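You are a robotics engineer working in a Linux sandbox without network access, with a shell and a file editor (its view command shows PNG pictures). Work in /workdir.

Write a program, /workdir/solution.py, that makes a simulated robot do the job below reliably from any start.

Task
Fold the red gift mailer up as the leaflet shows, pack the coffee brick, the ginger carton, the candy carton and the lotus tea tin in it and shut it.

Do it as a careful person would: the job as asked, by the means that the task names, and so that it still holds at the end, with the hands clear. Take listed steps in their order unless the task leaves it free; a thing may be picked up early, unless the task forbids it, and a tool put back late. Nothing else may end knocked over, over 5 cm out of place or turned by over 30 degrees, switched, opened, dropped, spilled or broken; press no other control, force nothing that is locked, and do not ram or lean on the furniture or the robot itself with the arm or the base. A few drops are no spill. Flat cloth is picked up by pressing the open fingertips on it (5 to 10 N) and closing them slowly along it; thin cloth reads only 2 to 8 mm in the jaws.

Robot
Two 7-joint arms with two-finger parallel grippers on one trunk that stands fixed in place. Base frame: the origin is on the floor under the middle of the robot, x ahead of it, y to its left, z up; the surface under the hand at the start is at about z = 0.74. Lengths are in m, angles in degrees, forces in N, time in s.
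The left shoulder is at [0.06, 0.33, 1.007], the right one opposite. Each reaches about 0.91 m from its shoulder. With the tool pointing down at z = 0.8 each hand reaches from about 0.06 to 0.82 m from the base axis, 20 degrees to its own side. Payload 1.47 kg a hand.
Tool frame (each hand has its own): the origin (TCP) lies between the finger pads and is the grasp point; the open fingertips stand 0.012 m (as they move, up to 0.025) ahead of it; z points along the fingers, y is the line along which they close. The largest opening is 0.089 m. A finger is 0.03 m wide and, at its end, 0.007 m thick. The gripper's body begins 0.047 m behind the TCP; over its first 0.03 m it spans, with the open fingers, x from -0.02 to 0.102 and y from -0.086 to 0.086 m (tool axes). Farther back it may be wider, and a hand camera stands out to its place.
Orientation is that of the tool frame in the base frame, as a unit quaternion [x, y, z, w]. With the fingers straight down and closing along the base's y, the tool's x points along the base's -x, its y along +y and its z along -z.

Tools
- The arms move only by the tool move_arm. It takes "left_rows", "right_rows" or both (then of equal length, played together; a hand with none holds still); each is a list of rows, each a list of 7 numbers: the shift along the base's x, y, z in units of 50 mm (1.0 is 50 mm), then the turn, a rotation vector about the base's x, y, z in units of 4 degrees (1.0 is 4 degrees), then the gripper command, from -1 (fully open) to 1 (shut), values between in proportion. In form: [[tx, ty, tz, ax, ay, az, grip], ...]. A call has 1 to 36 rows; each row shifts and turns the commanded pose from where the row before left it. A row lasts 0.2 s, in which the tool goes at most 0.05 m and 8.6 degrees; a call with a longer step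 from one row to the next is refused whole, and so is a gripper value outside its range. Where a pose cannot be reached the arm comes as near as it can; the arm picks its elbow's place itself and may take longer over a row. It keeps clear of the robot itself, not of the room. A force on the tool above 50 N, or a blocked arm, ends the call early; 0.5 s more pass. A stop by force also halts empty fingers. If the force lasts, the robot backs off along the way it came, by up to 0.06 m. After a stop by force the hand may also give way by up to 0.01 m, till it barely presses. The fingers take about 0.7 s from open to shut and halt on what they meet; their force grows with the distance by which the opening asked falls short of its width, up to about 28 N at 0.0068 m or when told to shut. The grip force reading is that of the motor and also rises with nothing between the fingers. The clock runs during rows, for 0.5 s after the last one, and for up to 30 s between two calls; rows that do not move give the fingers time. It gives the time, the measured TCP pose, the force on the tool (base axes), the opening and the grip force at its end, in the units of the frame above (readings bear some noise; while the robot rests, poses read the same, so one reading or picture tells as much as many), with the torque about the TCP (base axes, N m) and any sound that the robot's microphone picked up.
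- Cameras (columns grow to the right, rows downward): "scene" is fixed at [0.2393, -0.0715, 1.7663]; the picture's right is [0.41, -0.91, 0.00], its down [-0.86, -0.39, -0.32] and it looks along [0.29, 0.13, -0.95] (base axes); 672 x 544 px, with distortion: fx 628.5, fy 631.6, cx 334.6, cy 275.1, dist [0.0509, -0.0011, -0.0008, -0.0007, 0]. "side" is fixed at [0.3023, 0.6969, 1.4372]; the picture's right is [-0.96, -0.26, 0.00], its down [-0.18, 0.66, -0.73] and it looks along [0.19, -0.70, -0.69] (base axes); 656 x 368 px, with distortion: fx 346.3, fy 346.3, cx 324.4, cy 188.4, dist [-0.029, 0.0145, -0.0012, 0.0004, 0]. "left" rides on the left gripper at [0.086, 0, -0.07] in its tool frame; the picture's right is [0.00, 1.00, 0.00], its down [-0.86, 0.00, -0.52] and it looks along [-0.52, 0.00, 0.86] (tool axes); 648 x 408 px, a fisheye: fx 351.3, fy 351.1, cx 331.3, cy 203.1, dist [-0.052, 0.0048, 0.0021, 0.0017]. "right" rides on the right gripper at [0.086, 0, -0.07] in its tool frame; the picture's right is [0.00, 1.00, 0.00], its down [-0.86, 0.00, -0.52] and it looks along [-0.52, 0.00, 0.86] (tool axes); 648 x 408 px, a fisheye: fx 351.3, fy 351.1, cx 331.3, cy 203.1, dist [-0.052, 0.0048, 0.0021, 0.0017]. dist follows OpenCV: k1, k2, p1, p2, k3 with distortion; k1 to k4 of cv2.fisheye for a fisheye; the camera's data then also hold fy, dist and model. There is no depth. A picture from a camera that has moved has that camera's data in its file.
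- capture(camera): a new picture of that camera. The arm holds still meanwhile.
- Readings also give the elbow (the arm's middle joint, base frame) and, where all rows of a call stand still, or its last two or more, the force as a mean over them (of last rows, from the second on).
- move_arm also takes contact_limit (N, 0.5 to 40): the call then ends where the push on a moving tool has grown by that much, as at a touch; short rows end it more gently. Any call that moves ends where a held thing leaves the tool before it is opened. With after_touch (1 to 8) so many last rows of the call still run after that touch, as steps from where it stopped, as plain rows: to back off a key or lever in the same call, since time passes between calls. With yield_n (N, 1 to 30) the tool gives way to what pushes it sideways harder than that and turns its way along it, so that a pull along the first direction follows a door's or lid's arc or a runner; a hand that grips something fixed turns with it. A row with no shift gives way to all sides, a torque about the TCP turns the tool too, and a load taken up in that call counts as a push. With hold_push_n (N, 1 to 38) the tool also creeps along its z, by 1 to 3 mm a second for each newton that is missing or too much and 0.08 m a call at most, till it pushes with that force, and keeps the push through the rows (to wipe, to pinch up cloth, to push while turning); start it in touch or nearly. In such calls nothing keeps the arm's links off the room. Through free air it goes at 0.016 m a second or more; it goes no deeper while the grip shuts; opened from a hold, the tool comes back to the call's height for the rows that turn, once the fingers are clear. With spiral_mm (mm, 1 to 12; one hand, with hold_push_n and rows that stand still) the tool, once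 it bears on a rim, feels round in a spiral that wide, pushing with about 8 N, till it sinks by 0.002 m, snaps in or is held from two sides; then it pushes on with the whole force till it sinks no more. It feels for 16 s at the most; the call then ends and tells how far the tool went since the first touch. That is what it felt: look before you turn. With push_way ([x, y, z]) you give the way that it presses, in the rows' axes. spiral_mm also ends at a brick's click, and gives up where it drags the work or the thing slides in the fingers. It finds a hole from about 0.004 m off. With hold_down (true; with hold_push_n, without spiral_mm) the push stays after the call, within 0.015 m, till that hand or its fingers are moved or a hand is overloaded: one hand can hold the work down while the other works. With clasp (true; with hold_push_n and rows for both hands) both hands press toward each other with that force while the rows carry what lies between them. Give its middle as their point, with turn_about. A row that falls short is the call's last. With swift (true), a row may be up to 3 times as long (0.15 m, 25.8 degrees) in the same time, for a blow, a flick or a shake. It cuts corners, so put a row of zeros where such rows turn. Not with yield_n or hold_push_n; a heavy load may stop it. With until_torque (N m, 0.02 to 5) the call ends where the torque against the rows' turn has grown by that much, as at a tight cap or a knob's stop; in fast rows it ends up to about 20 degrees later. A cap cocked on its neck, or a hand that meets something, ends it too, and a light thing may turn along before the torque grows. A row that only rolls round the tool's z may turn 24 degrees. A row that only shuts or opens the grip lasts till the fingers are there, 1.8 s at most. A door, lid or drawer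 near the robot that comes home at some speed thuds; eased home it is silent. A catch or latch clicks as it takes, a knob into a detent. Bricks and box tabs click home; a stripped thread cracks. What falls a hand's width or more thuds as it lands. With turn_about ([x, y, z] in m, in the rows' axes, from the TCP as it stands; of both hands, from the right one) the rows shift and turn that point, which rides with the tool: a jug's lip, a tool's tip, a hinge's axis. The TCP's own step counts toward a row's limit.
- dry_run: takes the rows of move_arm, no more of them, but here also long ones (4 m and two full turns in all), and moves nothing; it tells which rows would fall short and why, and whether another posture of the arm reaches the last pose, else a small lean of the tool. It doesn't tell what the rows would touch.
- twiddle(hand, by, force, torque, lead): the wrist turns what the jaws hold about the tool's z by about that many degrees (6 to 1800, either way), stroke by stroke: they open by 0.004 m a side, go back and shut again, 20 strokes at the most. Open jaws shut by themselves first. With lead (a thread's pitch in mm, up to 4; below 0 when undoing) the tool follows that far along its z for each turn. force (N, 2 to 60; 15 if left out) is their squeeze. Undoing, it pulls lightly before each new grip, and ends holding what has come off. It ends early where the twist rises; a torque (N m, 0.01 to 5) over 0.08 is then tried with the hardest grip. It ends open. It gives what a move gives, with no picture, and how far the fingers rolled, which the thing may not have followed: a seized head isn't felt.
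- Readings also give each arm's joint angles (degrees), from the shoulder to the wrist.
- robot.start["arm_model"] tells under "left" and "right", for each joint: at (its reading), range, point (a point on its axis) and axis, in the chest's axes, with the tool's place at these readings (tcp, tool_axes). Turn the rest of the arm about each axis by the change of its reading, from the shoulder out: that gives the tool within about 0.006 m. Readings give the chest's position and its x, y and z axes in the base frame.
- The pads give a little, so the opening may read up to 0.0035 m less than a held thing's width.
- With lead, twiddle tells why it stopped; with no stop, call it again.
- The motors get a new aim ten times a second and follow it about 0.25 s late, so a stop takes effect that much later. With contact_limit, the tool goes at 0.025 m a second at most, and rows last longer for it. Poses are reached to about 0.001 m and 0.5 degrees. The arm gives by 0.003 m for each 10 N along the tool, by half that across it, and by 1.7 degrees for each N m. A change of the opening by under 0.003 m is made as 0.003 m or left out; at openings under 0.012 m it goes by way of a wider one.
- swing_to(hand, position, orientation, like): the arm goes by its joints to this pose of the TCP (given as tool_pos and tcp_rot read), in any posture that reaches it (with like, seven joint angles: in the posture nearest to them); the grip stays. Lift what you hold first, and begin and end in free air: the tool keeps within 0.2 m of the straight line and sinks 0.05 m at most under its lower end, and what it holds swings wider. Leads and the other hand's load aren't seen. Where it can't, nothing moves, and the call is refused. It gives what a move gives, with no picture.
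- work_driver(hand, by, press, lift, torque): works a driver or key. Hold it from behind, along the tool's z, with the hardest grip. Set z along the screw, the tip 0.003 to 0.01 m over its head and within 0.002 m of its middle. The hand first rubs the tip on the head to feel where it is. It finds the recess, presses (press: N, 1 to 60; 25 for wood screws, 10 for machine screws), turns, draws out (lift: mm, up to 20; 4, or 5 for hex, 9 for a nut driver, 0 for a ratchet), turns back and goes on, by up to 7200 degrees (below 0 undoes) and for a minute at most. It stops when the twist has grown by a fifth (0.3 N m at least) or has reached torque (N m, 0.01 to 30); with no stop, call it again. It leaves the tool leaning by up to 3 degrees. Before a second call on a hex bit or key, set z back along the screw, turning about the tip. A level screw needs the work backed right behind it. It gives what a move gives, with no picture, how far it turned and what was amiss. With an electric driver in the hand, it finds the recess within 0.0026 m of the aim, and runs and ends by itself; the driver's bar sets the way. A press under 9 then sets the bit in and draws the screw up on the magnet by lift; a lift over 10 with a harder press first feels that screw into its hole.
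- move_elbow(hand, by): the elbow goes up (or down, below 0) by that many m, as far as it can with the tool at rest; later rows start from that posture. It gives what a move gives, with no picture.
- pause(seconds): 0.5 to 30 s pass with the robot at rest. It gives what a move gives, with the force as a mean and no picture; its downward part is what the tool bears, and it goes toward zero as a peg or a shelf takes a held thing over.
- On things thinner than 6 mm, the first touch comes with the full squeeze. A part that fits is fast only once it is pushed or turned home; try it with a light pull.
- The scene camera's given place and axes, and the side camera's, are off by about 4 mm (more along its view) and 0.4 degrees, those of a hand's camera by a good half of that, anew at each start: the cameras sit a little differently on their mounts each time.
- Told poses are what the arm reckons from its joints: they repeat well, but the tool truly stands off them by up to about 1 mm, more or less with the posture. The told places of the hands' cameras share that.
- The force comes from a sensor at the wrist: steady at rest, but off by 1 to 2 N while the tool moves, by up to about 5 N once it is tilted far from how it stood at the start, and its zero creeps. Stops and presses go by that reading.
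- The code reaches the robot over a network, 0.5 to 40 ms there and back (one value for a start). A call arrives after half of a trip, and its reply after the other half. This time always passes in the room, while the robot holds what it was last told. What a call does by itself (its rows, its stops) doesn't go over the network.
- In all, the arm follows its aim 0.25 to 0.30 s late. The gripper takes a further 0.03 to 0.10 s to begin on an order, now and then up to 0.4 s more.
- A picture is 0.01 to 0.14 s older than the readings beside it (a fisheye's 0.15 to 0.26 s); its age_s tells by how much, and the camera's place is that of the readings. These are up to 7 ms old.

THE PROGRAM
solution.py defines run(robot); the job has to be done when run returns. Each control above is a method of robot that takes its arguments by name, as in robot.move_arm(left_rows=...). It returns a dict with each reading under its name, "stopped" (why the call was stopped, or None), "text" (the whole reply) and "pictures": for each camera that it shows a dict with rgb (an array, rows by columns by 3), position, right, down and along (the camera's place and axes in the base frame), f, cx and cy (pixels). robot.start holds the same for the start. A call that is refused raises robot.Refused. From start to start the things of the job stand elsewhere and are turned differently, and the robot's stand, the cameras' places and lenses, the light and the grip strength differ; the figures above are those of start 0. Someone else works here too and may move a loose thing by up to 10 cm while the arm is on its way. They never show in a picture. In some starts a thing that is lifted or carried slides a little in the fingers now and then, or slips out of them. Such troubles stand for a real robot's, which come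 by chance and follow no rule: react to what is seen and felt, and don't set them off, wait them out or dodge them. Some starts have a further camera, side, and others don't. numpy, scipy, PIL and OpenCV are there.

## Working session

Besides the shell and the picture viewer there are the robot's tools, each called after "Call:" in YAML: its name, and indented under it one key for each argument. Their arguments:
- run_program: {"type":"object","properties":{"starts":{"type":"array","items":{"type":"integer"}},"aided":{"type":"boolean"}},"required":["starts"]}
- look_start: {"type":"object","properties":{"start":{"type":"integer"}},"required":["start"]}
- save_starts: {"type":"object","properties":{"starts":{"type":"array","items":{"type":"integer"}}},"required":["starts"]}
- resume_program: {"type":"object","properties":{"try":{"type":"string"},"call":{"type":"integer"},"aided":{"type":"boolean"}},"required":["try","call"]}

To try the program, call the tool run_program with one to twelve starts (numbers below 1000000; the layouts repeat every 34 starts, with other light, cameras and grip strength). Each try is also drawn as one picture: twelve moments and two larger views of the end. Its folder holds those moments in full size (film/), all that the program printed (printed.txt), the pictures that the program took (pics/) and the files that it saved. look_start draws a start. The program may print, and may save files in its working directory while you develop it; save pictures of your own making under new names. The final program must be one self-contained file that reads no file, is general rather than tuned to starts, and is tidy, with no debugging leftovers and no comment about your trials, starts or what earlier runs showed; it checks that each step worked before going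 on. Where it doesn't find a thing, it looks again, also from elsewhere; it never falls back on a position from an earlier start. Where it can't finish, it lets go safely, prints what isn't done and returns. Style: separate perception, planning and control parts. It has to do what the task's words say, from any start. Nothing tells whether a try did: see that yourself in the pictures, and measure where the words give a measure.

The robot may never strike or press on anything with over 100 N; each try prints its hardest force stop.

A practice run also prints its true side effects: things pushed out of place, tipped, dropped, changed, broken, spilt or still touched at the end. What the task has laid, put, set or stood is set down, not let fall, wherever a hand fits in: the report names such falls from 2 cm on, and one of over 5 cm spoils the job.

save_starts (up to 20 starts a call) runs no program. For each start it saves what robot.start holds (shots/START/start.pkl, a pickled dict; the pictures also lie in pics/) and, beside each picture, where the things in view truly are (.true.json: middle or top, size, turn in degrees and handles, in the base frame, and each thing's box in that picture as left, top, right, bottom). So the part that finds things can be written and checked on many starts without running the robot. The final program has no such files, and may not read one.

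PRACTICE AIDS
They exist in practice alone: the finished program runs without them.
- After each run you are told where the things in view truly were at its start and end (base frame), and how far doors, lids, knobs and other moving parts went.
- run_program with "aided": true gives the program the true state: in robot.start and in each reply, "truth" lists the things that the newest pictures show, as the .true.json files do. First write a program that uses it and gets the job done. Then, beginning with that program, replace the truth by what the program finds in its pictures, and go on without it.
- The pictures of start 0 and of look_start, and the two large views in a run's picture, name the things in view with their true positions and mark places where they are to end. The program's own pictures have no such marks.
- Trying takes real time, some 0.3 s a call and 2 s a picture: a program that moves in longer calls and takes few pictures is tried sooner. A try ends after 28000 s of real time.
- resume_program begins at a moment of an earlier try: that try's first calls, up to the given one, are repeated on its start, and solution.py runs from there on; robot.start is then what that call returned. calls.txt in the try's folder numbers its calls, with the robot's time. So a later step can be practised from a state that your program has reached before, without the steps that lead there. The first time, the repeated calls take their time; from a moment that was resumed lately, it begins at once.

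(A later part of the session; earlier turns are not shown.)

```bash
cd /workdir && cat src/d_goods.py src/e_blank.py
```

```text
# ======================================================================================
# Planning: moving the goods
# ======================================================================================

SHOULDER = {side: np.array([60.0, -side * 330.0, 1007.0]) for side in SIDES}
GRIP_HEIGHT = 12.0
HOVER = 75.0
LEAFLET_LEAN = 0.35


def side_of(place):
    return LEFT if place[1, 3] > 0 else RIGHT


def stretch(pose, side):
    """The distance from the shoulder to the wrist."""
    return np.linalg.norm(apply(pose, (0, 0, -247)) - SHOULDER[side])


def hand_points(pose, gap):
    """Points on the outside of a hand: fingers, linkage, camera and body."""
    tip = finger_reach(gap)
    blocks = ((-15, 15, gap / 2, gap / 2 + 13, tip - 38, tip), (-14, 14, 0, gap / 2 + 45, -72, tip - 50),
              (70, 103, 0, 16, -97, -63), (-55, 45, 0, 45, -220, -80))
    return apply(pose, [(x, side * y, z) for x0, x1, y0, y1, z0, z1 in blocks
                        for x in np.linspace(x0, x1, 3) for y in (y0, y1) for z in (z0, z1) for side in SIDES])


def distance_to(points, place, size):
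    """How far the nearest of the points is from a block that stands at a place."""
    local = np.abs(apply(inverse(place), points) - (0, 0, size[2] / 2)) - np.divide(size, 2)
    return np.linalg.norm(np.maximum(local, 0), axis=-1).min()


def leaflet_clearance(table, points):
    return np.min(table.from_leaflet(points) + LEAFLET_LEAN * (points[:, 2] - TABLE))


class Grip:
    """A way to hold one of the goods: the closing direction and the hand's lean in the thing's own frame."""

    def __init__(self, name, direction, lean):
        self.name, self.direction, self.lean = name, direction, lean
        self.width = GOODS[name][1 if direction % 180 else 0]
        self.opening = min(FULL_GAP, self.width + 24)
        self.pose = turn(Z, direction) @ tool((0, 0, GRIP_HEIGHT + max(0, lean - 20) / 8), leaning(0, lean), -Y, self.width)

    def margin(self, eyes, place, side):
        """The room that the hand has to spare at a place, below 0 if it can't go there."""
        pose = place @ self.pose
        if not -10 <= bearing(pose, side) < 230:
            return -np.inf
        points = hand_points(pose, self.opening)
        rooms = [distance_to(points, eyes.goods[name], GOODS[name]) - 4 for name in eyes.goods if name != self.name]
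        return min(*rooms, leaflet_clearance(eyes.table, points) - 15, 700 - stretch(pose, side), 15)


def any_grips(name):
    directions = range(0, 360, 30 if name == "lotus tea tin" else 90)
    return [Grip(name, direction, lean) for direction in directions for lean in (0, -12, 12, -25, 25, 40)]


def packing_grips(name):
    if name == "candy carton":
        return [Grip(name, direction, 0) for direction in (90, 270)]
    return [Grip(name, direction, -12) for direction in range(0, 360, 30 if name == "lotus tea tin" else 180)]


def best_grip(eyes, grips, side):
    """The grip with most room, narrow and upright if possible; None if none fits."""
    place = eyes.goods[grips[0].name]
    margins = {grip: grip.margin(eyes, place, side) for grip in grips}
    return max((grip for grip in grips if margins[grip] >= 0), default=None,
               key=lambda grip: margins[grip] - 0.2 * (grip.width + abs(grip.lean))
               - 0.02 * abs(bearing(place @ grip.pose, side) - 60))


def halfway(start, goal, side):
    """The pose midway between two others, with the wrist turning the way that its joint allows."""
    twist = turn(Z, -side * (bearing(goal, side) - bearing(start, side)) / 2)
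    return blend(moved_to(twist @ start, start[:3, 3]), moved_to(inverse(twist) @ goal, goal[:3, 3]), 0.5)


def take(arms, eyes, grips, side):
    """Look at one of the goods from above and grip it; None if none of these grips fits."""
    name = grips[0].name
    for _ in range(8):
        grip = best_grip(eyes, grips, side)
        if grip is None:
            return None
        hover = raised(eyes.goods[name] @ grip.pose, HOVER)
        arms.go(side, (halfway(arms.aim[side], hover, side), grip.opening), hover, settle=1)
        if not eyes.find_goods(name, eyes.look(side), eyes.goods[name]):
            seek_goods(arms, eyes, name, side)
            continue
        place = min((eyes.goods[name] @ turn(Z, angle) for angle in (0, 180)), key=lambda place: apart(place @ grip.pose, hover))
        eyes.goods[name], pose = place, place @ grip.pose
        if apart(raised(pose, HOVER), hover) > 25 or grip.margin(eyes, place, side) < -3:
            continue
        arms.go(side, (raised(pose, 24), grip.opening), pace=25, settle=1)
        if not arms.feel(side, pose, 4):
            arms.grip({side: grip.width - 6})
            note("gripped " + name, [NAME[side]])
            if abs(arms.gap(side) - grip.width + 1) < 3:
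                return grip
            arms.grip({side: grip.opening})
        arms.go(side, raised(pose, HOVER))
    raise Trouble(f"the {name} could not be gripped")


def seek_goods(arms, eyes, name, side):
    """Look for one of the goods from several places above where it was."""
    last = eyes.goods[name]
    x, y = min(last[0, 3], 620), last[1, 3]
    views = []
    for ahead, direction in ((-40, -X), (0, side * Y - X), (0, side * Y)):
        stand = tool((x + ahead, y, TABLE + 260), -Z, direction, FULL_GAP)
        arms.go(side, (halfway(arms.aim[side], stand, side), FULL_GAP), stand, settle=1)
        views += eyes.look(side)
        if eyes.find_goods(name, views, last) or eyes.find_goods(name, views):
            return
    raise Trouble(f"the {name} was not found")


def carry(arms, eyes, grip, side, *path):
    """Take one of the goods along a path; if it slips out on the way, find it and tell so."""
    try:
        arms.go(side, *path, pace=30, settle=1, carrying=True)
        if abs(arms.gap(side) - grip.width + 1) < 3:
            return True
    except Slipped:
        pass
    eyes.goods[grip.name] = on_table(*arms.aim[side][:2, 3], 0)
    arms.grip({side: grip.width + 6})
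    arms.go(side, raised(arms.aim[side], 90))
    seek_goods(arms, eyes, grip.name, side)
    return False


def set_down(arms, side, pose, opening):
    """Lower what a hand holds until it stands, and let go of it."""
    arms.feel(side, raised(pose, -6), 3)
    print("set down at", apply(inverse(pose), arms.pose(side)[:3, 3]), arms.force(side))
    arms.grip({side: opening})
    arms.go(side, raised(pose, 28), pace=15)
    arms.go(side, raised(pose, HOVER + 15))


def free_spots(eyes, name, side, taken):
    """Places for one of the goods that are clear of the taken ground and the other things, the handiest first."""
    good = (ndimage.distance_transform_edt(~taken) * CELL > 58) & (eyes.table.inland > 50) & (eyes.table.room > 80)
    good &= (np.linalg.norm((GRID - SHOULDER[side])[..., :2], axis=2) < 660) & (GRID[..., 0] > 300) & (side * GRID[..., 1] < 0)
    for other, place in eyes.goods.items():
        good &= (np.linalg.norm(GRID - place[:3, 3], axis=2) > 115) | (other == name)
    spots = GRID[good]
    effort = np.linalg.norm(spots - eyes.goods[name][:3, 3], axis=1) + 0.5 * np.linalg.norm(spots - (480, -side * 300, TABLE), axis=1)
    return spots[np.argsort(effort)]


def park(arms, eyes, name, taken):
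    """Move one of the goods to free ground, lying as it will in the mailer; tells whether a grip fitted."""
    side = side_of(eyes.goods[name])
    grip = take(arms, eyes, any_grips(name), side)
    if grip is None:
        return False
    start = eyes.goods[name]
    yaws = [90 - grip.direction] if name == "lotus tea tin" else [-90, 90]
    places = (on_table(*spot[:2], yaw) for spot in free_spots(eyes, name, side, taken) for yaw in yaws + [yaws[0] + 180])
    goal = next((place for place in places if grip.margin(eyes, place, side) > 8
                 and any(later.margin(eyes, place, side) > 8 for later in packing_grips(name))), start)
    way = np.linspace(start[:3, 3], goal[:3, 3], 30)
    crosses = any(distance_to(way, eyes.goods[other], GOODS[other]) < 75 for other in eyes.goods if other != name)
    height = 42 if crosses else 12
    here, there = raised(start @ grip.pose, height), raised(goal @ grip.pose, height)
    if carry(arms, eyes, grip, side, here, halfway(here, there, side), there, raised(goal @ grip.pose, 8)):
        set_down(arms, side, goal @ grip.pose, grip.opening)
        eyes.goods[name] = goal
    return True


# ======================================================================================
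# Planning: making room and laying the blank straight
# ======================================================================================

FACING = on_table(0, 0, -90)
PIVOT = np.array([0.0, 45.0, 0.0])
TURNING_RADIUS = 253.0
TRAY = on_table(500, 0, -90)


def overview(side):
    return FACING @ tool((side * 260, 420, 370), leaning(0, 10), -Y, FULL_GAP)


def survey(arms, eyes):
    """Look over the whole table with both hands from three heights."""
    arms.move({side: [(overview(side), FULL_GAP)] for side in SIDES})
    arms.stand({side: overview(side) for side in SIDES})
    views = eyes.look(*SIDES, scene=True)
    for stand in (lambda side: tool((side * 240, 520, 300), leaning(side * 28), -side * X, FULL_GAP),
                  lambda side: tool((side * 170, 480, 240), -Z, (side * 0.35, -0.94, 0), FULL_GAP)):
        arms.move({side: [FACING @ stand(side)] for side in SIDES}, settle=1)
        views += eyes.look(*SIDES)
    eyes.read_table(views)


def working_place(table):
    """Where the blank lies straight before the robot, on the table and free to turn past the leaflet."""
    edge = GRID[np.argmax(table.from_edge(GRID[:, 0] * (1, 0, 1)) > 0), 0, 0]
    x = max(edge + 135, 420)
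    while table.from_leaflet(apply(on_table(x, 0, -90), PIVOT[None]))[0] < TURNING_RADIUS + 15:
        x -= CELL
    return on_table(x, 0, -90)


def next_stroke(box, goal):
    """Where one stroke takes the blank: first to the goal's turning point, then round it."""
    pivot = apply(goal, PIVOT)
    angle = wrap(yaw_of(goal) - yaw_of(box))
    angle *= 1 / np.ceil(abs(angle) / 62 + 1e-9) if np.linalg.norm(apply(box, PIVOT) - pivot) < 35 else 0
    return on_table(*pivot[:2], yaw_of(box) + angle) @ shift(*-PIVOT)


def between(box, goal, share):
    return blend(box @ shift(*PIVOT), goal @ shift(*PIVOT), share) @ shift(*-PIVOT)


def ground_needed(box, goal):
    """The cells that the blank sweeps on its way to the goal, and those where the hands work low."""
    ground = np.zeros(GRID.shape[:2], np.uint8)

    def cover_with(corners):
        cv2.fillPoly(ground, [np.round(cells_of(corners)[:, ::-1]).astype(np.int32)], 1)

    while apart(box, goal) > 1:
        stroke = next_stroke(box, goal)
        for share in np.linspace(0, 1, 12):
            for face in MAILER_FACES[::2]:
                cover_with(apply(between(box, stroke, share), face.border))
        box = stroke
    for frame, half, near, far in ((goal, 245, -120, 290), (TRAY, 245, -120, 125), (TRAY, 360, -50, 15)):
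        cover_with(apply(frame, [(-half, near, 0), (half, near, 0), (half, far, 0), (-half, far, 0)]))
    return ground > 0


def in_the_way(eyes, name, ground):
    cells = GRID[ground]
    return distance_to(cells, eyes.goods[name], GOODS[name]) < 12


def clear_ground(arms, eyes, ground):
    """Park the goods that lie on ground which is needed."""
    for _ in range(3):
        for name in GOODS:
            if name in eyes.goods and in_the_way(eyes, name, ground):
                side = side_of(eyes.goods[name])
                park(arms, eyes, name, ground)
                arms.go(side, raised(arms.aim[side], 60))
    if any(in_the_way(eyes, name, ground) for name in eyes.goods):
        raise Trouble("the goods could not be moved out of the way")


def slide_blank(arms, eyes, goal):
    """Press two fingertips on the blank and draw it one stroke toward the goal."""
    def fingers(places, z):
        middle = yaw_of(between(box, stroke, 0.5))
        return {side: [(on_table(*apply(place, PIVOT)[:2], yaw_of(place) - middle - 90)
                        @ tool((side * 125, 0, z), leaning(side * 8), (-side * 0.5, -0.87, 0)), 0) for place in places]
                for side in SIDES}

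    box = eyes.mailer.box
    stroke = next_stroke(box, goal)
    arms.grip(dict.fromkeys(SIDES, 0))
    arms.stand({side: path[0][0] for side, path in fingers([box], 170).items()})
    box = eyes.find_mailer(eyes.look(*SIDES, scene=True)).box
    if apart(box, goal) < 16:
        return True
    stroke = next_stroke(box, goal)
    arms.move(fingers([box], 12))
    arms.move(fingers([box], CARD - 1.5), pace=6, settle=1)
    note("pressing", ["scene"])
    arms.move(fingers([between(box, stroke, share) for share in steps(0, 1.1, 0.1)], CARD - 1.5), pace=14, spin_pace=5, settle=1)
    note("drawn", ["scene"])
    arms.move(fingers([between(box, stroke, 1.1)], 40))
    eyes.mailer = Mailer(stroke)
    return False


def lay_blank(arms, eyes):
    for side in sorted(SIDES, key=lambda side: side * arms.pose(side)[1, 3], reverse=True):
        for posture in (ELBOW_UP, ELBOW_OUT):
            arms.swing(side, FACING @ tool((side * 300, 520, 350), -Z, -side * X), posture)
    survey(arms, eyes)
    goal = working_place(eyes.table)
    print("goal", goal[:2, 3])
    clear_ground(arms, eyes, ground_needed(eyes.mailer.box, goal))
    if not any(slide_blank(arms, eyes, goal) for _ in range(16)):
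        raise Trouble("the blank could not be laid straight")
    survey(arms, eyes)
```

```bash
cd /workdir && cat src/f_fold.py src/f_pack.py src/g_lid.py; cat dev/mk.sh dev/real.py
```

```text
# ======================================================================================
# Planning: folding the tray
# ======================================================================================

SET_TIME = 6.0
HANGING = on_table(430, 0, -90)


def before(box, side):
    """A hand's place for looking at the mailer from the front."""
    return box @ tool((side * 220, -90, 230), leaning(side * 22), -Y)


def beside(box, side):
    """A hand's place for looking down on the mailer from its side."""
    return box @ tool((side * 230, -10, 260), leaning(side * 40), -side * X)


def ear_pinch(side):
    return tool((side * (EAR_X + 13), -89, MID), -side * X, -Y, CARD)


def wall_pinch(side, wide):
    """A grip on the flat front wall from its free edge; a wide one leans away from the other hand."""
    if wide:
        return tool((side * 58, -91, MID), (-side * sin(24), cos(24), 0), -side * X, CARD)
    return tool((side * 28, -91, MID), Y, -side * X, CARD)


def wing_pinch(side):
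    return tool((side * 112, 200, MID), (-side * cos(12), -sin(12), 0), Y, CARD)


def on_front(box, side, angle, wide=False):
    return box @ folded("front", {"front": angle}) @ wall_pinch(side, wide)


def lift_ear(arms, box, side):
    """Catch a front ear's edge with one pad and bend the ear up, while the other hand holds the blank down."""
    def pad(x, z, lean=4.0):
        return box @ tool((side * x, -86, z), leaning(side * lean), -Y, 60, (0, -side * 30)), 60

    def holder(z):
        return box @ tool((-side * 45, -86, z), leaning(-side * 20), -Y, 0, (0, side * 4.4)), 0

    other = -side
    arms.move({other: [holder(40)], side: [pad(162, 40)]})
    arms.move({other: [holder(5)], side: [pad(162, 2)]}, pace=12, settle=1)
    arms.press(other, 16)
    free, x, z = arms.force(side), 162.0, 2.0
    while (arms.force(side) - free)[2] < 0.6 and z > -3:
        z -= 0.8
        arms.go(side, pad(x, z), settle=2)
    while side * (arms.force(side) - free) @ box[:3, 0] < 5.5:
        x -= 1.5
        if x < 140:
            raise Trouble("the pad missed the ear's edge")
        arms.go(side, pad(x, z), settle=2)
    edge = apply(inverse(box) @ arms.pose(side), (0, -side * 30, finger_reach(60))) * (side, 1, 1)
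    load = edge[0] - x
    arms.go(side, *(pad(edge[0] - EAR_LENGTH * (1 - cos(a)) - load * cos(a),
                        z + (edge[2] - z) * min(1, a / 10) + (EAR_LENGTH - load) * sin(a), 4 + a / 4)
                    for a in steps(0, 42, 2)), settle=1)
    arms.go(side, pad(165, 36, 14), pace=12)


def pinch_ear(arms, box, side):
    def ramp(x, z):
        return box @ tool((side * x, -86, z), leaning(side * 35), -Y, 40, (0, -side * 20)), 40

    grip = box @ folded(("front ear", side), {("front ear", side): 55}) @ ear_pinch(side)
    arms.go(side, ramp(165, 12))
    arms.go(side, ramp(163, 5), ramp(118, 5), (grip, 14), pace=7)
    arms.grip({side: 0})


def raise_front(arms, box, near, side):
    def on_ear(angle):
        return box @ folded(("front ear", side), {("front ear", side): 55, "front": angle}) @ ear_pinch(side)

    other = -side
    arms.lift_off(other)
    arms.go(other, (backed(on_front(box, other, 80), 110), 30))
    arms.go(side, *map(on_ear, steps(0, 64, 5)))
    note("wall up")
    arms.go(other, backed(on_front(box, other, 64), 50), on_front(box, other, 64), pace=20)
    arms.grip({other: 0})
    note("handover")
    arms.grip({side: 30})
    arms.go(side, on_ear(64) @ shift(x=55, z=-20))

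    def flatten(x, y, z=18):
        return box @ tool((side * x, y, z), leaning(side * 10), -Y, 0, (15, 0)), 0

    arms.move({other: [on_front(box, other, a) for a in (72, 80, 88)], side: [flatten(160, 0, 90), flatten(145, -15, 50), flatten(145, -15)]})
    arms.go(side, flatten(147, -60), flatten(145, -82), pace=14)
    note("ear flat")
    arms.go(side, flatten(147, -50), flatten(200, -30, 110))
    arms.go(other, on_front(near, other, 88), pace=20)
    arms.go(other, *(on_front(near, other, a) for a in steps(88, 140, 6)))
    arms.wait(SET_TIME)
    note("front over")
    arms.go(other, *(on_front(near, other, a) for a in steps(140, 84, 8)))


def raise_back(arms, eyes, start, goal, side):
    """Let the blank hang by its front wall, take a wing and fold the back wall while setting it down at the goal."""
    def on_wing(where, angle, lead):
        return where @ folded("lid", {"back": angle, "lid": lead}) @ wing_pinch(side)

    other, box, height, held = -side, HANGING, 210, 60
    ready = box @ tool((side * 230, 150, 290), leaning(side * 40), Y)
    arms.go(side, ready @ turn(Z, side * -170), ready @ turn(Z, side * -85), ready)
    lifting = ((start, 3, 70), (start, 20, held), (start, 90, held), (box, height, held))
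    arms.move({other: [on_front(raised(where, lift), other, angle) for where, lift, angle in lifting],
               side: [(ready, 60)]}, settle=2)
    slope = eyes.find_slope(eyes.look(*SIDES, scene=True), box, height, held)
    grip = on_wing(tipped(box, height, slope), 0, -2)
    arms.go(side, raised(backed(grip, 110), 60), backed(grip, 60))
    arms.go(side, grip, pace=20)
    note("at wing")
    arms.grip({side: 0})
    paths = {side: [], other: []}
    for angle in steps(0, 100, 5):
        share = min(1.0, (1 - cos(angle)) / 0.5)
        where = blend(box, goal, share)
        lift = np.interp(angle, (0, 15, 65), (height, height - 30, 0))
        paths[other].append(on_front(raised(where, lift), other, np.interp(angle, (0, 40, 80, 100), (held, 98, 98, 76))))
        paths[side].append(on_wing(tipped(where, lift + 1, slope * max(0, 1 - angle / 35)), angle, min(angle / 2, 8)))
    arms.move(paths)
    note("back up")


def set_back(arms, box, side):
    """Bend the back wall well past upright so that it stays up; the lid is bent back out of the way."""
    def on_wing(angle, slope):
        return box @ folded("lid", {"back": angle, "lid": slope - angle}) @ wing_pinch(side)

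    other = -side
    arms.go(side, on_wing(106, 115), on_wing(112, 122))
    arms.grip({other: 24})
    clear = backed(on_front(box, other, 76), 50)
    arms.go(other, clear, *(shift(*box[:3, :3] @ (other * x, -30, z)) @ clear for x, z in ((30, 0), (130, 20))))
    arms.go(side, *(on_wing(a, np.interp(a, (112, 122, 146), (122, 130, 108))) for a in steps(112, 146, 4)))
    arms.wait(SET_TIME)
    note("back over",['scene','side'])
    arms.go(side, *(on_wing(a, np.interp(a, (110, 146), (84, 108))) for a in steps(146, 110, 8)))
    arms.grip({side: 60})
    arms.go(side, backed(on_wing(100, 78), 70))
    note("released",['scene','side'])


HELD = 88.0


def take_front(arms, box, side):
    """Pinch the standing front wall from above."""
    grip = on_front(box, side, HELD - 4, True)
    arms.go(side, (backed(grip, 55), 45))
    arms.go(side, grip, pace=25)
    arms.grip({side: 0})
    arms.go(side, on_front(box, side, HELD, True))


def leave(arms, side, gap=30):
    arms.grip({side: gap})
    arms.go(side, backed(arms.aim[side], 65))


def fold_ears(arms, box, side):
    """Sweep a fingertip round the two ears of one side while the other hand holds the front wall."""
    def back(angle):
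        z = np.interp(angle, (-25, 50, 140), (20, 34, 26))
        tip = apply(folded(("back ear", side), {"back": 80, ("back ear", side): angle}), (side * 146, 81, 0))
        return box @ tool((tip[0], tip[1], z), leaning(side * 48), -Y, 0, (np.interp(angle, (60, 110), (15, -15)), 0)), 0

    def front(angle, z=20):
        tip = apply(folded(("front ear", side), {"front": HELD, ("front ear", side): angle}), (side * 146, -80, 0))
        return box @ tool((tip[0], tip[1], z), leaning(side * 12), -Y, 0, (np.interp(angle, (60, 110), (-15, 15)), side * 7)), 0

    def outside(waypoint, x, z):
        return shift(*box[:3, :3] @ (side * x, 0, z)) @ waypoint[0], 0

    arms.go(side, outside(back(-25), 70, 70), outside(back(-25), 10, 10), back(-25))
    arms.go(side, *map(back, steps(-25, 158, 10)))
    arms.wait(3)
    note("back ear",['side','scene'])
    arms.go(side, *map(back, steps(158, 60, 20)), outside(back(60), 60, 60), outside(front(-35), 30, 70), front(-35))
    arms.go(side, *map(front, steps(-35, 158, 10)))
    arms.wait(3)
    note("front ear")
    arms.go(side, *map(front, steps(158, 70, 20)), front(70, 90))
    note("ears",['side','scene'])


def take_back(arms, box, side, angle, goal):
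    """Pinch a back ear and draw the back wall up by it."""
    grip = box @ tool((side * (EAR_X + 1), 33, 30), -Z, -Y, CARD)
    arms.go(side, (raised(grip, 60), 40), settle=1)
    arms.go(side, grip, pace=25)
    arms.grip({side: 0})
    crease = apply(box, (0, WALL_Y, MID))
    arms.go(side, *(turn(box[:3, 0], (goal - angle) * share, crease) @ grip for share in (0.5, 1)), pace=5, settle=1)


def take_ears(arms, box, side):
    """Pinch both ears of one side together."""
    grip = box @ tool((side * EAR_X, 0, 21), -Z, -Y, CARD)
    arms.go(side, (raised(grip, 65), 40), settle=1)
    arms.go(side, grip, pace=25, settle=1)
    arms.grip({side: 12})
    arms.grip({side: 0})


def square_walls(arms, eyes, side):
    """Push the pinched ears down, which draws the front and back walls upright."""
    angles = eyes.mailer.angles
    for _ in range(4):
        lacking = min(87.5 - (angles["front"] + angles["back"]) / 2, 90 - max(angles["front"], angles["back"]))
        if lacking < 1.5:
            break
        arms.go(side, raised(arms.aim[side], -0.9 * lacking - 1), pace=4, settle=1)
        note("pushed")
        expected = {wall: angles[wall] + 0.8 * lacking for wall in ("front", "back")}
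        angles = eyes.find_mailer(eyes.look(*SIDES, scene=True), {"front": 4, "back": 4, "lid": 3}, expected).angles
    arms.relax(side)
    note("relaxed", ["side", "scene"])


def roll_side(arms, box, side):
    """Raise a side wall, roll it over the ears and squeeze it until its tabs click into the floor."""
    def finger(x, z, lean, gap=0.0, y=-12.0):
        """The finger nearer the mailer's middle, placed by the back of its tip."""
        return box @ tool((side * x, y, z), leaning(side * lean), -Y, gap, (0, side * (gap / 2 + 7))), gap

    def under(angle):
        return finger(SIDE_X + 102 * cos(angle), 102 * sin(angle), np.interp(angle, (20, 90), (50, 15)))

    def over(angle):
        lean, gap = np.interp(angle, (0, 70), (15, 0)), np.interp(angle, (10, 70), (0, 56))
        return finger(SIDE_X - 4 - 43 * sin(angle), 62 + 43 * cos(angle), lean, gap, -5)

    def straddle(inner, outer, z):
        return box @ tool((side * (inner + outer) / 2, -5, z), -Z, -Y, outer - inner), outer - inner

    def tilted(angle):
        return box @ turn(Y, -side * angle, -side * SIDE_X * X) @ inverse(box) @ holding

    other = -side
    holding = arms.aim[other]
    arms.move({other: [tilted(3), tilted(9)], side: [finger(260, 90, 35), finger(255, 25, 50)]})
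    arms.go(side, finger(245, 16, 50), finger(208, 16, 50), pace=20)
    note("under")
    arms.move({other: [tilted(a) for a in (6, 3, 1, 0)], side: [under(a) for a in (16, 24, 30, 36)]})
    arms.go(side, *map(under, steps(36, 90, 8)), *map(over, steps(0, 90, 10)))
    note("over")
    arms.go(side, straddle(63, 119, 52), straddle(65, 109, 48), straddle(68, 108, 36), straddle(73, 108, 20), straddle(76, 108, 6), pace=8)
    note("down")
    arms.go(side, *(straddle(*place) for place in ((80, 106, 6), (84, 105.5, 6), (88, 105, 7), (92, 105, 8))), settle=1)
    note("nearly")
    arms.go(side, straddle(100, 100, 8), settle=3)
    note("squeezed")
    arms.go(side, straddle(86, 114, 8), settle=1)
    arms.go(side, straddle(86, 114, 78))
    note("rolled")


def seat_side(arms, box, side):
    """Press on a rolled wall's top until its tabs are home."""
    def tip(z):
        return box @ tool((side * 99, -5, z), -Z, -Y), 0

    arms.go(side, tip(78), tip(70), settle=2)
    free, z = arms.force(side), 62
    while (arms.force(side) - free)[2] < 22 and z > 44:
        z -= 3
        arms.go(side, tip(z), pace=4, settle=1)
    note("seated %d" % z)
    arms.go(side, tip(78))


def take_side(arms, box, side):
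    """Pinch a finished side wall from above."""
    def grip(z):
        return box @ tool((side * 100, -5, z), -Z, -Y, 9)

    arms.go(side, (grip(78), 30), settle=1)
    arms.go(side, grip(32), pace=25)
    arms.grip({side: 0})


def fold_tray(arms, eyes):
    box = eyes.mailer.box
    arms.stand({LEFT: FACING @ tool((-200, 420, 200), -Z, -Y)}, ELBOW_WIDE)
    arms.stand({RIGHT: FACING @ tool((200, 420, 200), -Z, -Y)})
    lift_ear(arms, box, RIGHT)
    note("ear lifted")
    pinch_ear(arms, box, RIGHT)
    note("ear pinched")
    near = min(box, TRAY, key=lambda place: place[0, 3])
    raise_front(arms, box, near, RIGHT)
    raise_back(arms, eyes, near, TRAY, RIGHT)
    set_back(arms, TRAY, RIGHT)
    arms.go(RIGHT, raised(arms.aim[RIGHT], 40))
    arms.stand({LEFT: beside(TRAY, LEFT), RIGHT: before(TRAY, RIGHT)})
    eyes.mailer = Mailer(TRAY @ shift(y=-12), {"front": 77, "back": 75, "lid": -10})
    box = eyes.find_mailer(eyes.look(*SIDES, scene=True), {"front": 8, "back": 8, "lid": 10, ("front ear", RIGHT): 10}).box
    take_front(arms, box, LEFT)
    fold_ears(arms, box, RIGHT)
    arms.stand({RIGHT: beside(box, RIGHT)})
    take_front(arms, box, RIGHT)
    leave(arms, LEFT)
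    fold_ears(arms, box, LEFT)
    leave(arms, RIGHT)
    arms.stand({LEFT: beside(box, LEFT), RIGHT: before(box, RIGHT)})
    ears = {(ear, side): 86 for ear in ("front ear", "back ear") for side in SIDES}
    walls = {"front": 6, "back": 6, "lid": 5}
    note("ears done", ["side", "scene"])
    mailer = eyes.find_mailer(eyes.look(*SIDES, scene=True), {**walls, **dict.fromkeys(ears, 4)}, {"front": 80, "back": 68, **ears})
    take_back(arms, mailer.box, RIGHT, mailer.angles["back"], mailer.angles["front"] + 1)
    note("back taken", ["side", "scene"])
    box = eyes.find_mailer(eyes.look(*SIDES, scene=True), walls, {"back": mailer.angles["front"]}).box
    take_ears(arms, box, LEFT)
    note("ears pinched", ["side", "scene"])
    leave(arms, RIGHT)
    arms.stand({RIGHT: beside(box, RIGHT)})
    square_walls(arms, eyes, LEFT)
    box = eyes.mailer.box
    roll_side(arms, box, RIGHT)
    seat_side(arms, box, RIGHT)
    take_side(arms, box, RIGHT)
    leave(arms, LEFT)
    roll_side(arms, box, LEFT)
    seat_side(arms, box, LEFT)
    leave(arms, RIGHT)
    arms.stand({side: before(box, side) for side in SIDES})
    walls = {(panel, side): 90 for panel in ("outer", "strip", "inner", "front ear", "back ear") for side in SIDES}
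    eyes.find_mailer(eyes.look(*SIDES, scene=True), {"lid": 8}, {"front": 89, "back": 89, **walls})
    note("tray", ["side", "scene"])


# ======================================================================================
# Planning: packing
# ======================================================================================

# Where the goods go on the mailer's floor, in an order that leaves the fingers room.
SLOTS = {
    "coffee brick": (-34.5, -25.0),
    "candy carton": (47.0, -17.5),
    "ginger carton": (38.5, 30.5),
    "lotus tea tin": (-48.0, 29.0),
}


def in_slot(box, grip, side):
    """The tool pose that holds one of the goods in its slot."""
    direction = 180 + 90 * side if grip.name == "candy carton" else 0
    return box @ shift(*SLOTS[grip.name], CARD) @ turn(Z, direction - grip.direction) @ grip.pose


def try_packing(arms, eyes, name):
    """Take one of the goods round the lid and set it in its slot; tells whether it got there."""
    def outside(pose, y):
        x, _, z = apply(inverse(box), pose[:3, 3])
        return moved_to(pose, apply(box, (side * max(side * x, 290), y, z)))

    side, box = side_of(eyes.goods[name]), eyes.mailer.box
    gate = box @ tool((side * 300, -60, 160), -Z, side * -0.5 * X - Y)
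    arms.go(side, halfway(arms.aim[side], gate, side), gate)
    grip = take(arms, eyes, packing_grips(name), side)
    if grip is None:
        if not park(arms, eyes, name, ground_needed(TRAY, TRAY)):
            raise Trouble(f"no grip fits the {name}")
        return False
    lifted = raised(arms.aim[side], 42)
    aside = outside(lifted, min(apply(inverse(box), lifted[:3, 3])[1], 120))
    gate = moved_to(in_slot(box, grip, side), apply(box, (side * 270, -50, lifted[2, 3] - TABLE)))
    if not carry(arms, eyes, grip, side, lifted, aside, halfway(aside, gate, side), gate):
        return False
    note("gate " + name, [NAME[side]])
    box = eyes.find_mailer(eyes.look(-side, scene=True), {"lid": 4}).box
    slot = in_slot(box, grip, side)
    if not carry(arms, eyes, grip, side, raised(gate, 32), raised(slot, 72), raised(slot, 30)):
        return False
    note("over " + name, [NAME[side]])
    set_down(arms, side, slot, grip.width + 6)
    note("put " + name, [NAME[side]])
    return True


def pack(arms, eyes, name):
    for _ in range(6):
        side = side_of(eyes.goods[name])
        packed = try_packing(arms, eyes, name)
        watch = before(eyes.mailer.box, side)
        arms.go(side, raised(arms.aim[side], 40), halfway(raised(arms.aim[side], 40), watch, side), watch)
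        if packed:
            del eyes.goods[name]
            return
    raise Trouble(f"the {name} could not be packed")


# ======================================================================================
# Planning: shutting the lid
# ======================================================================================

BACK = 89.0
TIPPED = 44.0


def on_flap(box, flap, lid, angle=0.0):
    return box @ folded(flap, {flap: angle, "back": BACK, "lid": lid})


def on_wing(box, side, lid, wing=0.0):
    pinch = tool((side * (WING_X + 22), LID_Y + 62, MID), (-side * sin(40), -cos(40), 0), -side * X, CARD)
    return on_flap(box, ("wing", side), lid, wing) @ pinch


def on_tuck(box, side, lid, tuck=0.0):
    pinch = tool((side * 64, TUCK_Y + 21, MID), (-side * sin(70), -cos(70), 0), -Y, CARD)
    return on_flap(box, "tuck", lid, tuck) @ pinch


def pinch_flaps(arms, grips):
    arms.move({side: [(backed(grip, 65), 40)] for side, grip in grips.items()})
    arms.move({side: [grip] for side, grip in grips.items()}, pace=25)
    arms.grip({side: 0 for side in grips})


def bend_tuck(arms, box, lid, side):
    """Give the tuck flap a lasting bend while the other hand holds the lid by its wing."""
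    other = -side
    pinch_flaps(arms, {other: on_wing(box, other, lid)})
    outside = box @ tool((side * 330, 20, 280), -Z, Y)
    arms.stand({side: outside}, ELBOW_UP)
    arms.go(side, backed(on_tuck(box, side, lid), 150))
    pinch_flaps(arms, {side: on_tuck(box, side, lid)})
    note("tuck pinched")
    arms.go(side, *(on_tuck(box, side, lid, angle) for angle in steps(0, 112, 8)))
    arms.wait(4)
    note("tuck over")
    arms.go(side, *(on_tuck(box, side, lid, angle) for angle in steps(112, 64, 8)))
    leave(arms, side)
    arms.go(side, backed(arms.aim[side], 80))
    arms.stand({side: outside})
    arms.stand({side: beside(box, side)}, ELBOW_WIDE)
    note("tuck left")


def enter_wings(arms, box, lid, side):
    """Fold both wings in and tip the lid until they run inside the side walls."""
    pinch_flaps(arms, {side: on_wing(box, side, lid)})
    note("wings pinched")
    arms.move({hand: [on_wing(box, hand, lid, angle) for angle in steps(0, 92, 8)] for hand in SIDES})
    note("wings in")
    arms.move({hand: [on_wing(box, hand, angle, 92) for angle in steps(lid, TIPPED, 6)] for hand in SIDES})
    note("lid tipped", ['side', 'scene'])


def close_lid(arms, box, side):
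    """One hand leaves its wing to press the lid down; then the other steers the tuck flap in behind the front wall."""
    def presser(lid, clear=0.0, out=48.0):
        spot = apply(folded("lid", {"back": BACK, "lid": lid}), (0, LID_Y + out, -clear))
        return box @ tool(spot, leaning(side * 4, np.interp(lid, (40, 80), (8, 4))), Y, 50, (-15, 0)), 50

    def guide(lid, tuck, along=38.0):
        spot = apply(folded("tuck", {"back": BACK, "lid": lid, "tuck": tuck}), (0, TUCK_Y + along, 0))
        return box @ tool(spot + (0, -5, -4), leaning(0, -38), side * X, 0), 0

    def moved(pose, *by):
        return shift(*box[:3, :3] @ by) @ pose

    def leave_wing(hand):
        arms.grip({hand: 24})
        clear = backed(arms.aim[hand], 50)
        return clear, moved(clear, hand * 90, 20, 30)

    other = -side
    above = presser(TIPPED, 30)[0]
    arms.go(side, *leave_wing(side), (moved(above, side * 170, -30, 70), 50), moved(above, 0, 0, 30), above)
    arms.go(side, presser(TIPPED, 6), presser(TIPPED + 5), pace=10)
    note("presser on", ['side', 'scene'])
    above = guide(54, 45)[0]
    arms.go(other, *leave_wing(other))
    arms.stand({other: moved(above, other * 220, 20, 60)}, ELBOW_WIDE)
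    arms.go(other, (moved(above, other * 110, -30, 20), 0), moved(above, 0, -10, 0))
    arms.go(side, *(presser(angle) for angle in steps(TIPPED + 5, 58, 3)))
    note("lid half", ['side', 'scene'])
    arms.go(other, *(guide(54, angle) for angle in steps(40, 114, 8)), pace=20)
    note("tuck pushed", ['side', 'scene'])
    arms.move({side: [presser(angle) for angle in (62, 66, 70, 74, 78, 82)],
               other: [guide(*place) for place in ((57, 114), (60, 113), (63, 112), (66, 110, 35), (70, 107, 28))]})
    note("tuck in", ['side', 'scene'])
    arms.go(other, moved(arms.aim[other], 0, -25, 5), moved(arms.aim[other], other * 150, -25, 90))
    note("guide off", ['side', 'scene'])
    arms.go(side, *(presser(angle) for angle in steps(82, 96, 3)))
    note("pressed", ['side', 'scene'])
    arms.go(side, presser(90, 15), presser(90, 15, 98))
    arms.go(side, presser(90, -2.5, 98), pace=5)
    arms.wait(4)
    note("pressed front", ['side', 'scene'])
    arms.go(side, presser(90, 60, 98))
    note("shut", ['side', 'scene'])


def shut_mailer(arms, eyes):
    box = eyes.mailer.box
    arms.stand({side: beside(box, side) for side in SIDES}, ELBOW_WIDE)
    mailer = eyes.find_mailer(eyes.look(*SIDES, scene=True), {"lid": 6, "tuck": 6, ("wing", LEFT): 6, ("wing", RIGHT): 6})
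    box, lid = mailer.box, mailer.angles["lid"]
    bend_tuck(arms, box, lid, RIGHT)
    enter_wings(arms, box, lid, RIGHT)
    close_lid(arms, box, RIGHT)
    arms.move({side: [beside(box, side)] for side in SIDES}, settle=1)
    eyes.find_mailer(eyes.look(*SIDES, scene=True), {"lid": 6}, {"lid": 88, "tuck": 90, ("wing", LEFT): 90, ("wing", RIGHT): 90})
#!/bin/sh
cd /workdir; cat src/[a-z]*.py dev/real.py > solution.py; printf 'def main(arms):\n' >> solution.py; sed 's/^/    /' >> solution.py; python -m py_compile solution.py


np.set_printoptions(precision=1,suppress=True,linewidth=200)
SH={'front wall':'F','back wall':'B','lid':'L','tuck flap':'T','right outer wall':'Ro','right wall top':'Rt','right inner wall':'Ri','left outer wall':'Lo','left wall top':'Lt','left inner wall':'Li','right front ear':'rf','left front ear':'lf','right back ear':'rb','left back ear':'lb','right lid wing':'rw','left lid wing':'lw'}
CAMS=['side']
def truth(cams=None):
    T={}
    for c in cams or CAMS:
        for t in ROBOT.capture(camera=c).get('truth',[]): T[t['name']]=t
    return T
def note(tag,cams=None):
    T=truth(cams); LAST.update(T); m=T.get('red gift mailer'); r=ARMS.reading
    print(f'[{tag}] t',r['time'],(m['centre'],m['yaw'],m['tilt']) if m else None,' '.join(f"{v}={T['red gift mailer '+k]['now']:.0f}" for k,v in SH.items() if 'red gift mailer '+k in T and abs(T['red gift mailer '+k]['now'])>1.5))
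    print('    ',' | '.join(f"{NAME[s][0]} F{ARMS.force(s)} w{ARMS.gap(s):.1f} "+' '.join('%.0f'%a for a in r[NAME[s]+'_joint angles']) for s in SIDES))
    return T
def tb():
    for c in('scene','side','left','right'):
        t=truth([c]).get('red gift mailer')
        if t: return on_table(t['centre'][0]*1e3,t['centre'][1]*1e3,t['yaw'])
def tg(name):
    for c in('scene','side','left','right'):
        t=truth([c]).get(name)
        if t: return on_table(t['centre'][0]*1e3,t['centre'][1]*1e3,t['yaw'])
LAST={}
KEY={'front':'front wall','back':'back wall','lid':'lid','tuck':'tuck flap'}
def tname(p): return 'red gift mailer '+(KEY[p] if p in KEY else NAME[p[1]]+' '+{'outer':'outer wall','inner':'inner wall','strip':'wall top','wing':'lid wing'}.get(p[0],p[0]))
def report(tag,what,fit,extra=()):
    if isinstance(what,Mailer):
        t=LAST.get('red gift mailer'); f=what.figures()
        e=np.array([f[0]-t['centre'][0]*1e3,f[1]-t['centre'][1]*1e3,wrap(f[2]-t['yaw'])]) if t else None
        ang=' '.join('%s=%.0f(%s)'%(SH[tname(p)[16:]],what.angles[p],'%.0f'%LAST[tname(p)]['now'] if tname(p) in LAST else '?') for p in dict(extra))
        print('   see',tag,f,'err',e,ang,'n',fit.support,'%.2f'%fit.share)
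    else:
        t=LAST.get(tag); f=np.array([*what[:2,3],yaw_of(what)])
        e=np.array([f[0]-t['centre'][0]*1e3,f[1]-t['centre'][1]*1e3,0 if 'tin' in tag else wrap(f[2]-t['yaw'],180)]) if t else None
        print('   see',tag,f,'err',e,'n',fit.support,'%.2f'%fit.share,'like %.2f'%extra)
class Spy:
    def __init__(s,r): s.r=r; s.start=r.start; s.Refused=r.Refused
    def __getattr__(s,k):
        f=getattr(s.r,k)
        def g(**kw):
            r=f(**kw); t=r.get('text','')
            LAST.update({t['name']:t for t in r.get('truth') or []}) if k=='capture' else LAST.clear()
            if k!='capture':
                odd=[l for l in t.split('\n') if l and not l.startswith(('time','left_','right_','chest','truth','truly')) and 'joints allow' not in l]
                if odd: print('   >>',r.get('time'),' / '.join(odd)[:330])
            return r
        return g
_ca=Arms._check_arrival
def _check(self,sides,settled=False):
    for s in sides:
        d=self.pose(s)[:3,3]-self.aim[s][:3,3]; f=np.linalg.norm(self.force(s))
        if np.linalg.norm(d)>2+0.6*f: print('   miss',NAME[s],self.reading['time'],d,'F %.1f'%f,[l for l in self.reading['text'].split('\n') if 'allow' in l or 'short' in l])
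    _ca(self,sides,settled)
Arms._check_arrival=_check
def run(robot):
    global ROBOT,ARMS,eyes
    ROBOT=Spy(robot); ARMS=Arms(ROBOT); eyes=Eyes(ROBOT,ARMS)
    try: main(ARMS)
    except Trouble as e: print('TROUBLE',e); note('trouble')
REC=[]
_look=Eyes.look
def _rec(self,*sides,scene=False):
    V=_look(self,*sides,scene=scene)
    if RECORD:
        for v in V: REC.append(dict(cam=v.camera,pic=v.lens,hands={s:self.arms.pose(s) for s in SIDES},gaps={s:self.arms.gap(s) for s in SIDES},truth=dict(LAST),t=self.arms.reading['time']))
    return V
Eyes.look=_rec; RECORD=False
def dump(name='survey.pkl'):
    import pickle; pickle.dump(REC,open(name,'wb'))
```

```bash
cd /workdir && cat dev/log.py dev/sv.py dev/mock.py dev/jsim.py dev/j8.py dev/summ.py; ls runs | tail -20
```

```text
import sys,re,glob
# log.py run start [from-regex] [to-regex] ; env J=1 shows joints
import os
f=glob.glob(f'runs/{sys.argv[1]}_start{sys.argv[2]}/printed.txt')[0]; L=open(f).read().split('\n')
on=len(sys.argv)<4; out=[]
for l in L:
    if not on and re.search(sys.argv[3],l): on=True
    if not on: continue
    if l.startswith('     l F'):
        if not os.environ.get('J'): l=re.sub(r'( -?\d+){7}( \||$)',' ',l)
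        out[-1]+=' ::'+re.sub(r' +',' ',l)
    elif 'the force on the tool changed by' in l: pass
    else:
        l=re.sub(r'\["(left|right) joints allow.*','',l); l=re.sub(r'\(\[(.*?), (.*?), (.*?)\], (.*?), (.*?)\)',lambda m:'(%.0f %.0f %.0f %s/%s)'%(float(m[1])*1e3,float(m[2])*1e3,float(m[3])*1e3-741,m[4],m[5]),l); out.append(re.sub(r' +',' ',l)[:200])
    if len(sys.argv)>4 and re.search(sys.argv[4],l): break
print('\n'.join(out))
import pickle,glob,numpy as np,cv2
STARTS=[2,3,12,15,16,17,19,21,22,25,31,33]
def survey(s): return pickle.load(open(f'/workdir/runs/052_start{s}/survey.pkl','rb'))
def sheet(ims,cols,path='view/c.png',size=None):
    ims=[cv2.resize(i,size,interpolation=cv2.INTER_AREA) if size else i for i in ims]; ims+=[ims[0]*0]*(-len(ims)%cols)
    cv2.imwrite(path,np.vstack([np.hstack(ims[i:i+cols]) for i in range(0,len(ims),cols)])[...,::-1])
import sys; sys.path.insert(0,'dev')
import sv
from kin import *
import kin
G=kin.__dict__
s=int(sys.argv[1]); S=sv.survey(s)
G['report']=lambda *a:None; G['LAST']={}
class F(Fake):
    class Refused(Exception): pass
    def read(s):
        r=Fake.read(s)
        for h in s.P:
            if s.w[h]>25: r[h+'_grip_width']+=0.005
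        return r
rb=F(); arms=Arms(rb); eyes=Eyes(rb,arms)
views=[View(o['cam'],o['pic'],finger_hulls(o['hands'][LEFT if o['cam']=='left' else RIGHT],88.8) if o['cam']!='scene' else ()) for o in S]
eyes.read_table(views)
eyes.look=lambda *a,**k:[]
eyes.read_table=lambda v:None
def fm(v,loose=(),expected=None): eyes.mailer=Mailer(eyes.mailer.box,{**eyes.mailer.angles,**(expected or {})}); return eyes.mailer
eyes.find_mailer=fm; eyes.find_goods=lambda *a,**k:True; eyes.find_slope=lambda *a:-17
G['lift_ear']=lambda *a:None
lay_blank(arms,eyes); print(rb.t); fold_tray(arms,eyes); print(rb.t); eyes.mailer.box=TRAY
for name in SLOTS: pack(arms,eyes,name)
print(rb.t); shut_mailer(arms,eyes); print(rb.t)
"""Stand-in robot with joints (pseudo-inverse IK)."""
import sys,re; sys.path.insert(0,'/workdir/dev')
from kin import *
import kin, arm
G=kin.__dict__; G['report']=lambda *a:None; G['LAST']={}; G['print']=lambda *a,**k:None
A={h:arm.Arm(h) for h in('left','right')}
def err(a,q,P):
    t,Q,Pt,Ax=a.fk(q); e=np.r_[P[:3,3]/1e3-t,0.3*cv2.Rodrigues(P[:3,:3]@Q.T)[0][:,0]]
    return e,np.r_[np.cross(Ax,t-Pt).T,0.3*Ax.T],Pt
def solve(a,q,P,n=3,pull=None):
    q=np.array(q,float)
    for k in range(n):
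        e,J,_=err(a,q,P); m=np.minimum(q-a.rg[:,0],a.rg[:,1]-q); w=np.ones(7)
        for r in range(2):
            Ji=w[:,None]*J.T@np.linalg.inv((J*w)@J.T+1e-4*np.eye(6)); dq=Ji@e
            out=np.sign(dq)==np.sign(q-a.rg.mean(1)); w=np.where(out,np.clip(m/15,0.01,1),1)
        if pull is not None and k<n-4: dq+=(np.eye(7)-Ji@J)@np.radians(pull-q)*0.5
        q=np.clip(q+np.degrees(np.clip(dq,-.3,.3)),*a.rg.T)
    return q
def seg(p,q,r,s):
    u=np.linspace(0,1,7)[:,None]; return np.linalg.norm((p+(q-p)*u)[:,None]-(r+(s-r)*u)[None],axis=2).min()
class JF(Fake):
    class Refused(Exception): pass
    def __init__(s):
        Fake.__init__(s); s.q={h:solve(A[h],(60,-30,-30,122,-15,78,-147),s.P[h],20) for h in s.P}; s.reset(); s.lines=[]; s.hist=[]; s.start=s.read()
    def read(s):
        r=Fake.read(s)
        for h in s.P:
            if hasattr(s,'q'): r[h+'_joint angles']=list(s.q[h])
            if s.w[h]>25: r[h+'_grip_width']+=0.005
            if s.w[h]<1: r[h+'_grip_width']=0.003
        return r
    def reset(s): s.tr={h:[] for h in s.P}; s.near=999
    def track(s,h,P0,P1):
        for f in(.5,1): s.q[h]=solve(A[h],s.q[h],blend(P0,P1,f))
        s.log(h)
    def log(s,h):
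        e,J,Pt=err(A[h],s.q[h],s.P[h]); s.tr[h].append([*s.q[h],np.linalg.norm(e)*1e3,min(Pt[3,2],Pt[4,2],Pt[6,2])*1e3-740,np.linalg.svd(J,compute_uv=False)[-1]*1e3])
    def move_arm(s,**k):
        n=len(LOG); prev=dict(s.P); Fake.move_arm(s,**k)
        for e in LOG[n:]:
            for h in s.P:
                if h+'_rows' in k and apart(prev[h],e[h][0])>.01:
                    keep=s.P[h]; s.P[h]=e[h][0]; s.track(h,prev[h],e[h][0]); s.P[h]=keep
                prev[h]=e[h][0]
            s.hist.append({h:(s.q[h].copy(),*e[h]) for h in s.P})
        return s.read()
    def swing_to(s,hand,position,orientation,like):
        import post
        P0=s.P[hand]; Fake.swing_to(s,hand,position,orientation,like); P=s.P[hand]; q0=s.q[hand]; a=A[hand]
        q=post.bsolve(a,np.array(like)+np.random.default_rng(0).normal(0,1,(40,7))*(25,25,25,15,25,15,25),P,20); e=post.berr(a,q,P)[0]; q=q[np.linalg.norm(e,axis=1)<5e-4]
        q=q[np.argmin(np.linalg.norm(q-like,axis=1))]; q=solve(a,q,P,12,np.array(like)); s.q[hand]=q
        t,Q,_,_=post.bfk(a,np.linspace(q0,q,21)); t*=1e3; H=np.einsum('nij,kj->nki',Q,hull(s.w[hand]))+t[:,None]
        s.lines.append(('swing',hand,99,99,999,0,f"   swing {hand[0]} {q0.round().astype(int)} -> {q.round().astype(int)} off line {np.linalg.norm(t-np.linspace(t[0],t[-1],21),axis=1).max():.0f} hand x {H[...,0].min():.0f}..{H[...,0].max():.0f} |y|>{np.abs(H[...,1]).min():.0f} z>{H[...,2].min()-740:.0f}",''))
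        s.log(hand); return s.read()
    def note(s,tag,*a):
        for h,t in s.tr.items():
            if t:
                t=np.array(t); lo,hi=t.min(0),t.max(0); m=np.minimum(lo[:7]-A[h].rg[:,0],A[h].rg[:,1]-hi[:7])
                flag=(' LIMIT%d'%(np.argmin(m)+1) if m.min()<10 else '')+(' SHORT %.0f'%hi[7] if hi[7]>2 else '')+(' LOW %.0f'%lo[8] if lo[8]<110 else '')+(' SING' if lo[9]<25 else '')
                s.lines.append((tag,h,m.min(),lo[9],lo[8],hi[7],f'{tag:14s} {h[0]} '+' '.join((f'{a:.0f}..{b:.0f}' if b-a>2 else f'{a:.0f}').rjust(10) for a,b in zip(lo[:7],hi[:7]))+' s%3.0f'%lo[9]+flag,flag))
        s.reset()
    def show(s,only=None,flags=False):
        for l in s.lines:
            if (not only or l[1]==only) and (l[7] or not flags): __import__('builtins').print(l[6])
class E:
    def __init__(s,box): s.mailer=Mailer(box); s.goods={}
    def look(s,*a,**k): return []
    def find_mailer(s,v,loose=(),expected=None):
        s.mailer=Mailer(s.mailer.box,{**s.mailer.angles,**(expected or {})}); return s.mailer
    def find_slope(s,*a): return -16
def fresh():
    LOG.clear(); rb=JF(); G['note']=rb.note; return rb,Arms(rb)
from j2 import *
x0,t=map(float,sys.argv[1:3]); G['TRAY']=on_table(t,0,-90)
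rb,arms=fresh(); e=E(on_table(x0+30,-100,-30)); e.table=None; e.read_table=lambda v:rb.note('survey'); G['working_place']=lambda t:on_table(x0,-2,-89); G['clear_ground']=lambda *a:None
lay_blank(arms,e)
fold_tray(arms,e); e.mailer=Mailer(on_table(t-11,0,-90),{'lid':-11}); shut_mailer(arms,e); rb.note('end'); rb.show(flags=len(sys.argv)>3)
import json,glob,os,pickle
for s in range(36):
    T={}
    for f in glob.glob(f'shots/{s}/pics/*.true.json'):
        for t in json.load(open(f))['things']: T[t['name']]=t
    d=pickle.load(open(f'shots/{s}/start.pkl','rb'))
    print('==',s,list(d['pictures']), d['chest position'], d['left_tool_pos'],d['right_tool_pos'], d['pictures']['scene']['position'])
    for n,t in T.items():
        if 'size' in t: print('   ',n,t.get('centre',t.get('top')),t['size'],t['yaw'],t.get('foot_top_z'))
053_start3
053_start30
053_start7
054_start12
054_start17
054_start21
054_start3
054_start30
054_start7
055_start34
055_start35
055_start38
055_start39
055_start40
055_start41
055_start42
055_start43
055_start44
055_start45
055_start47
```

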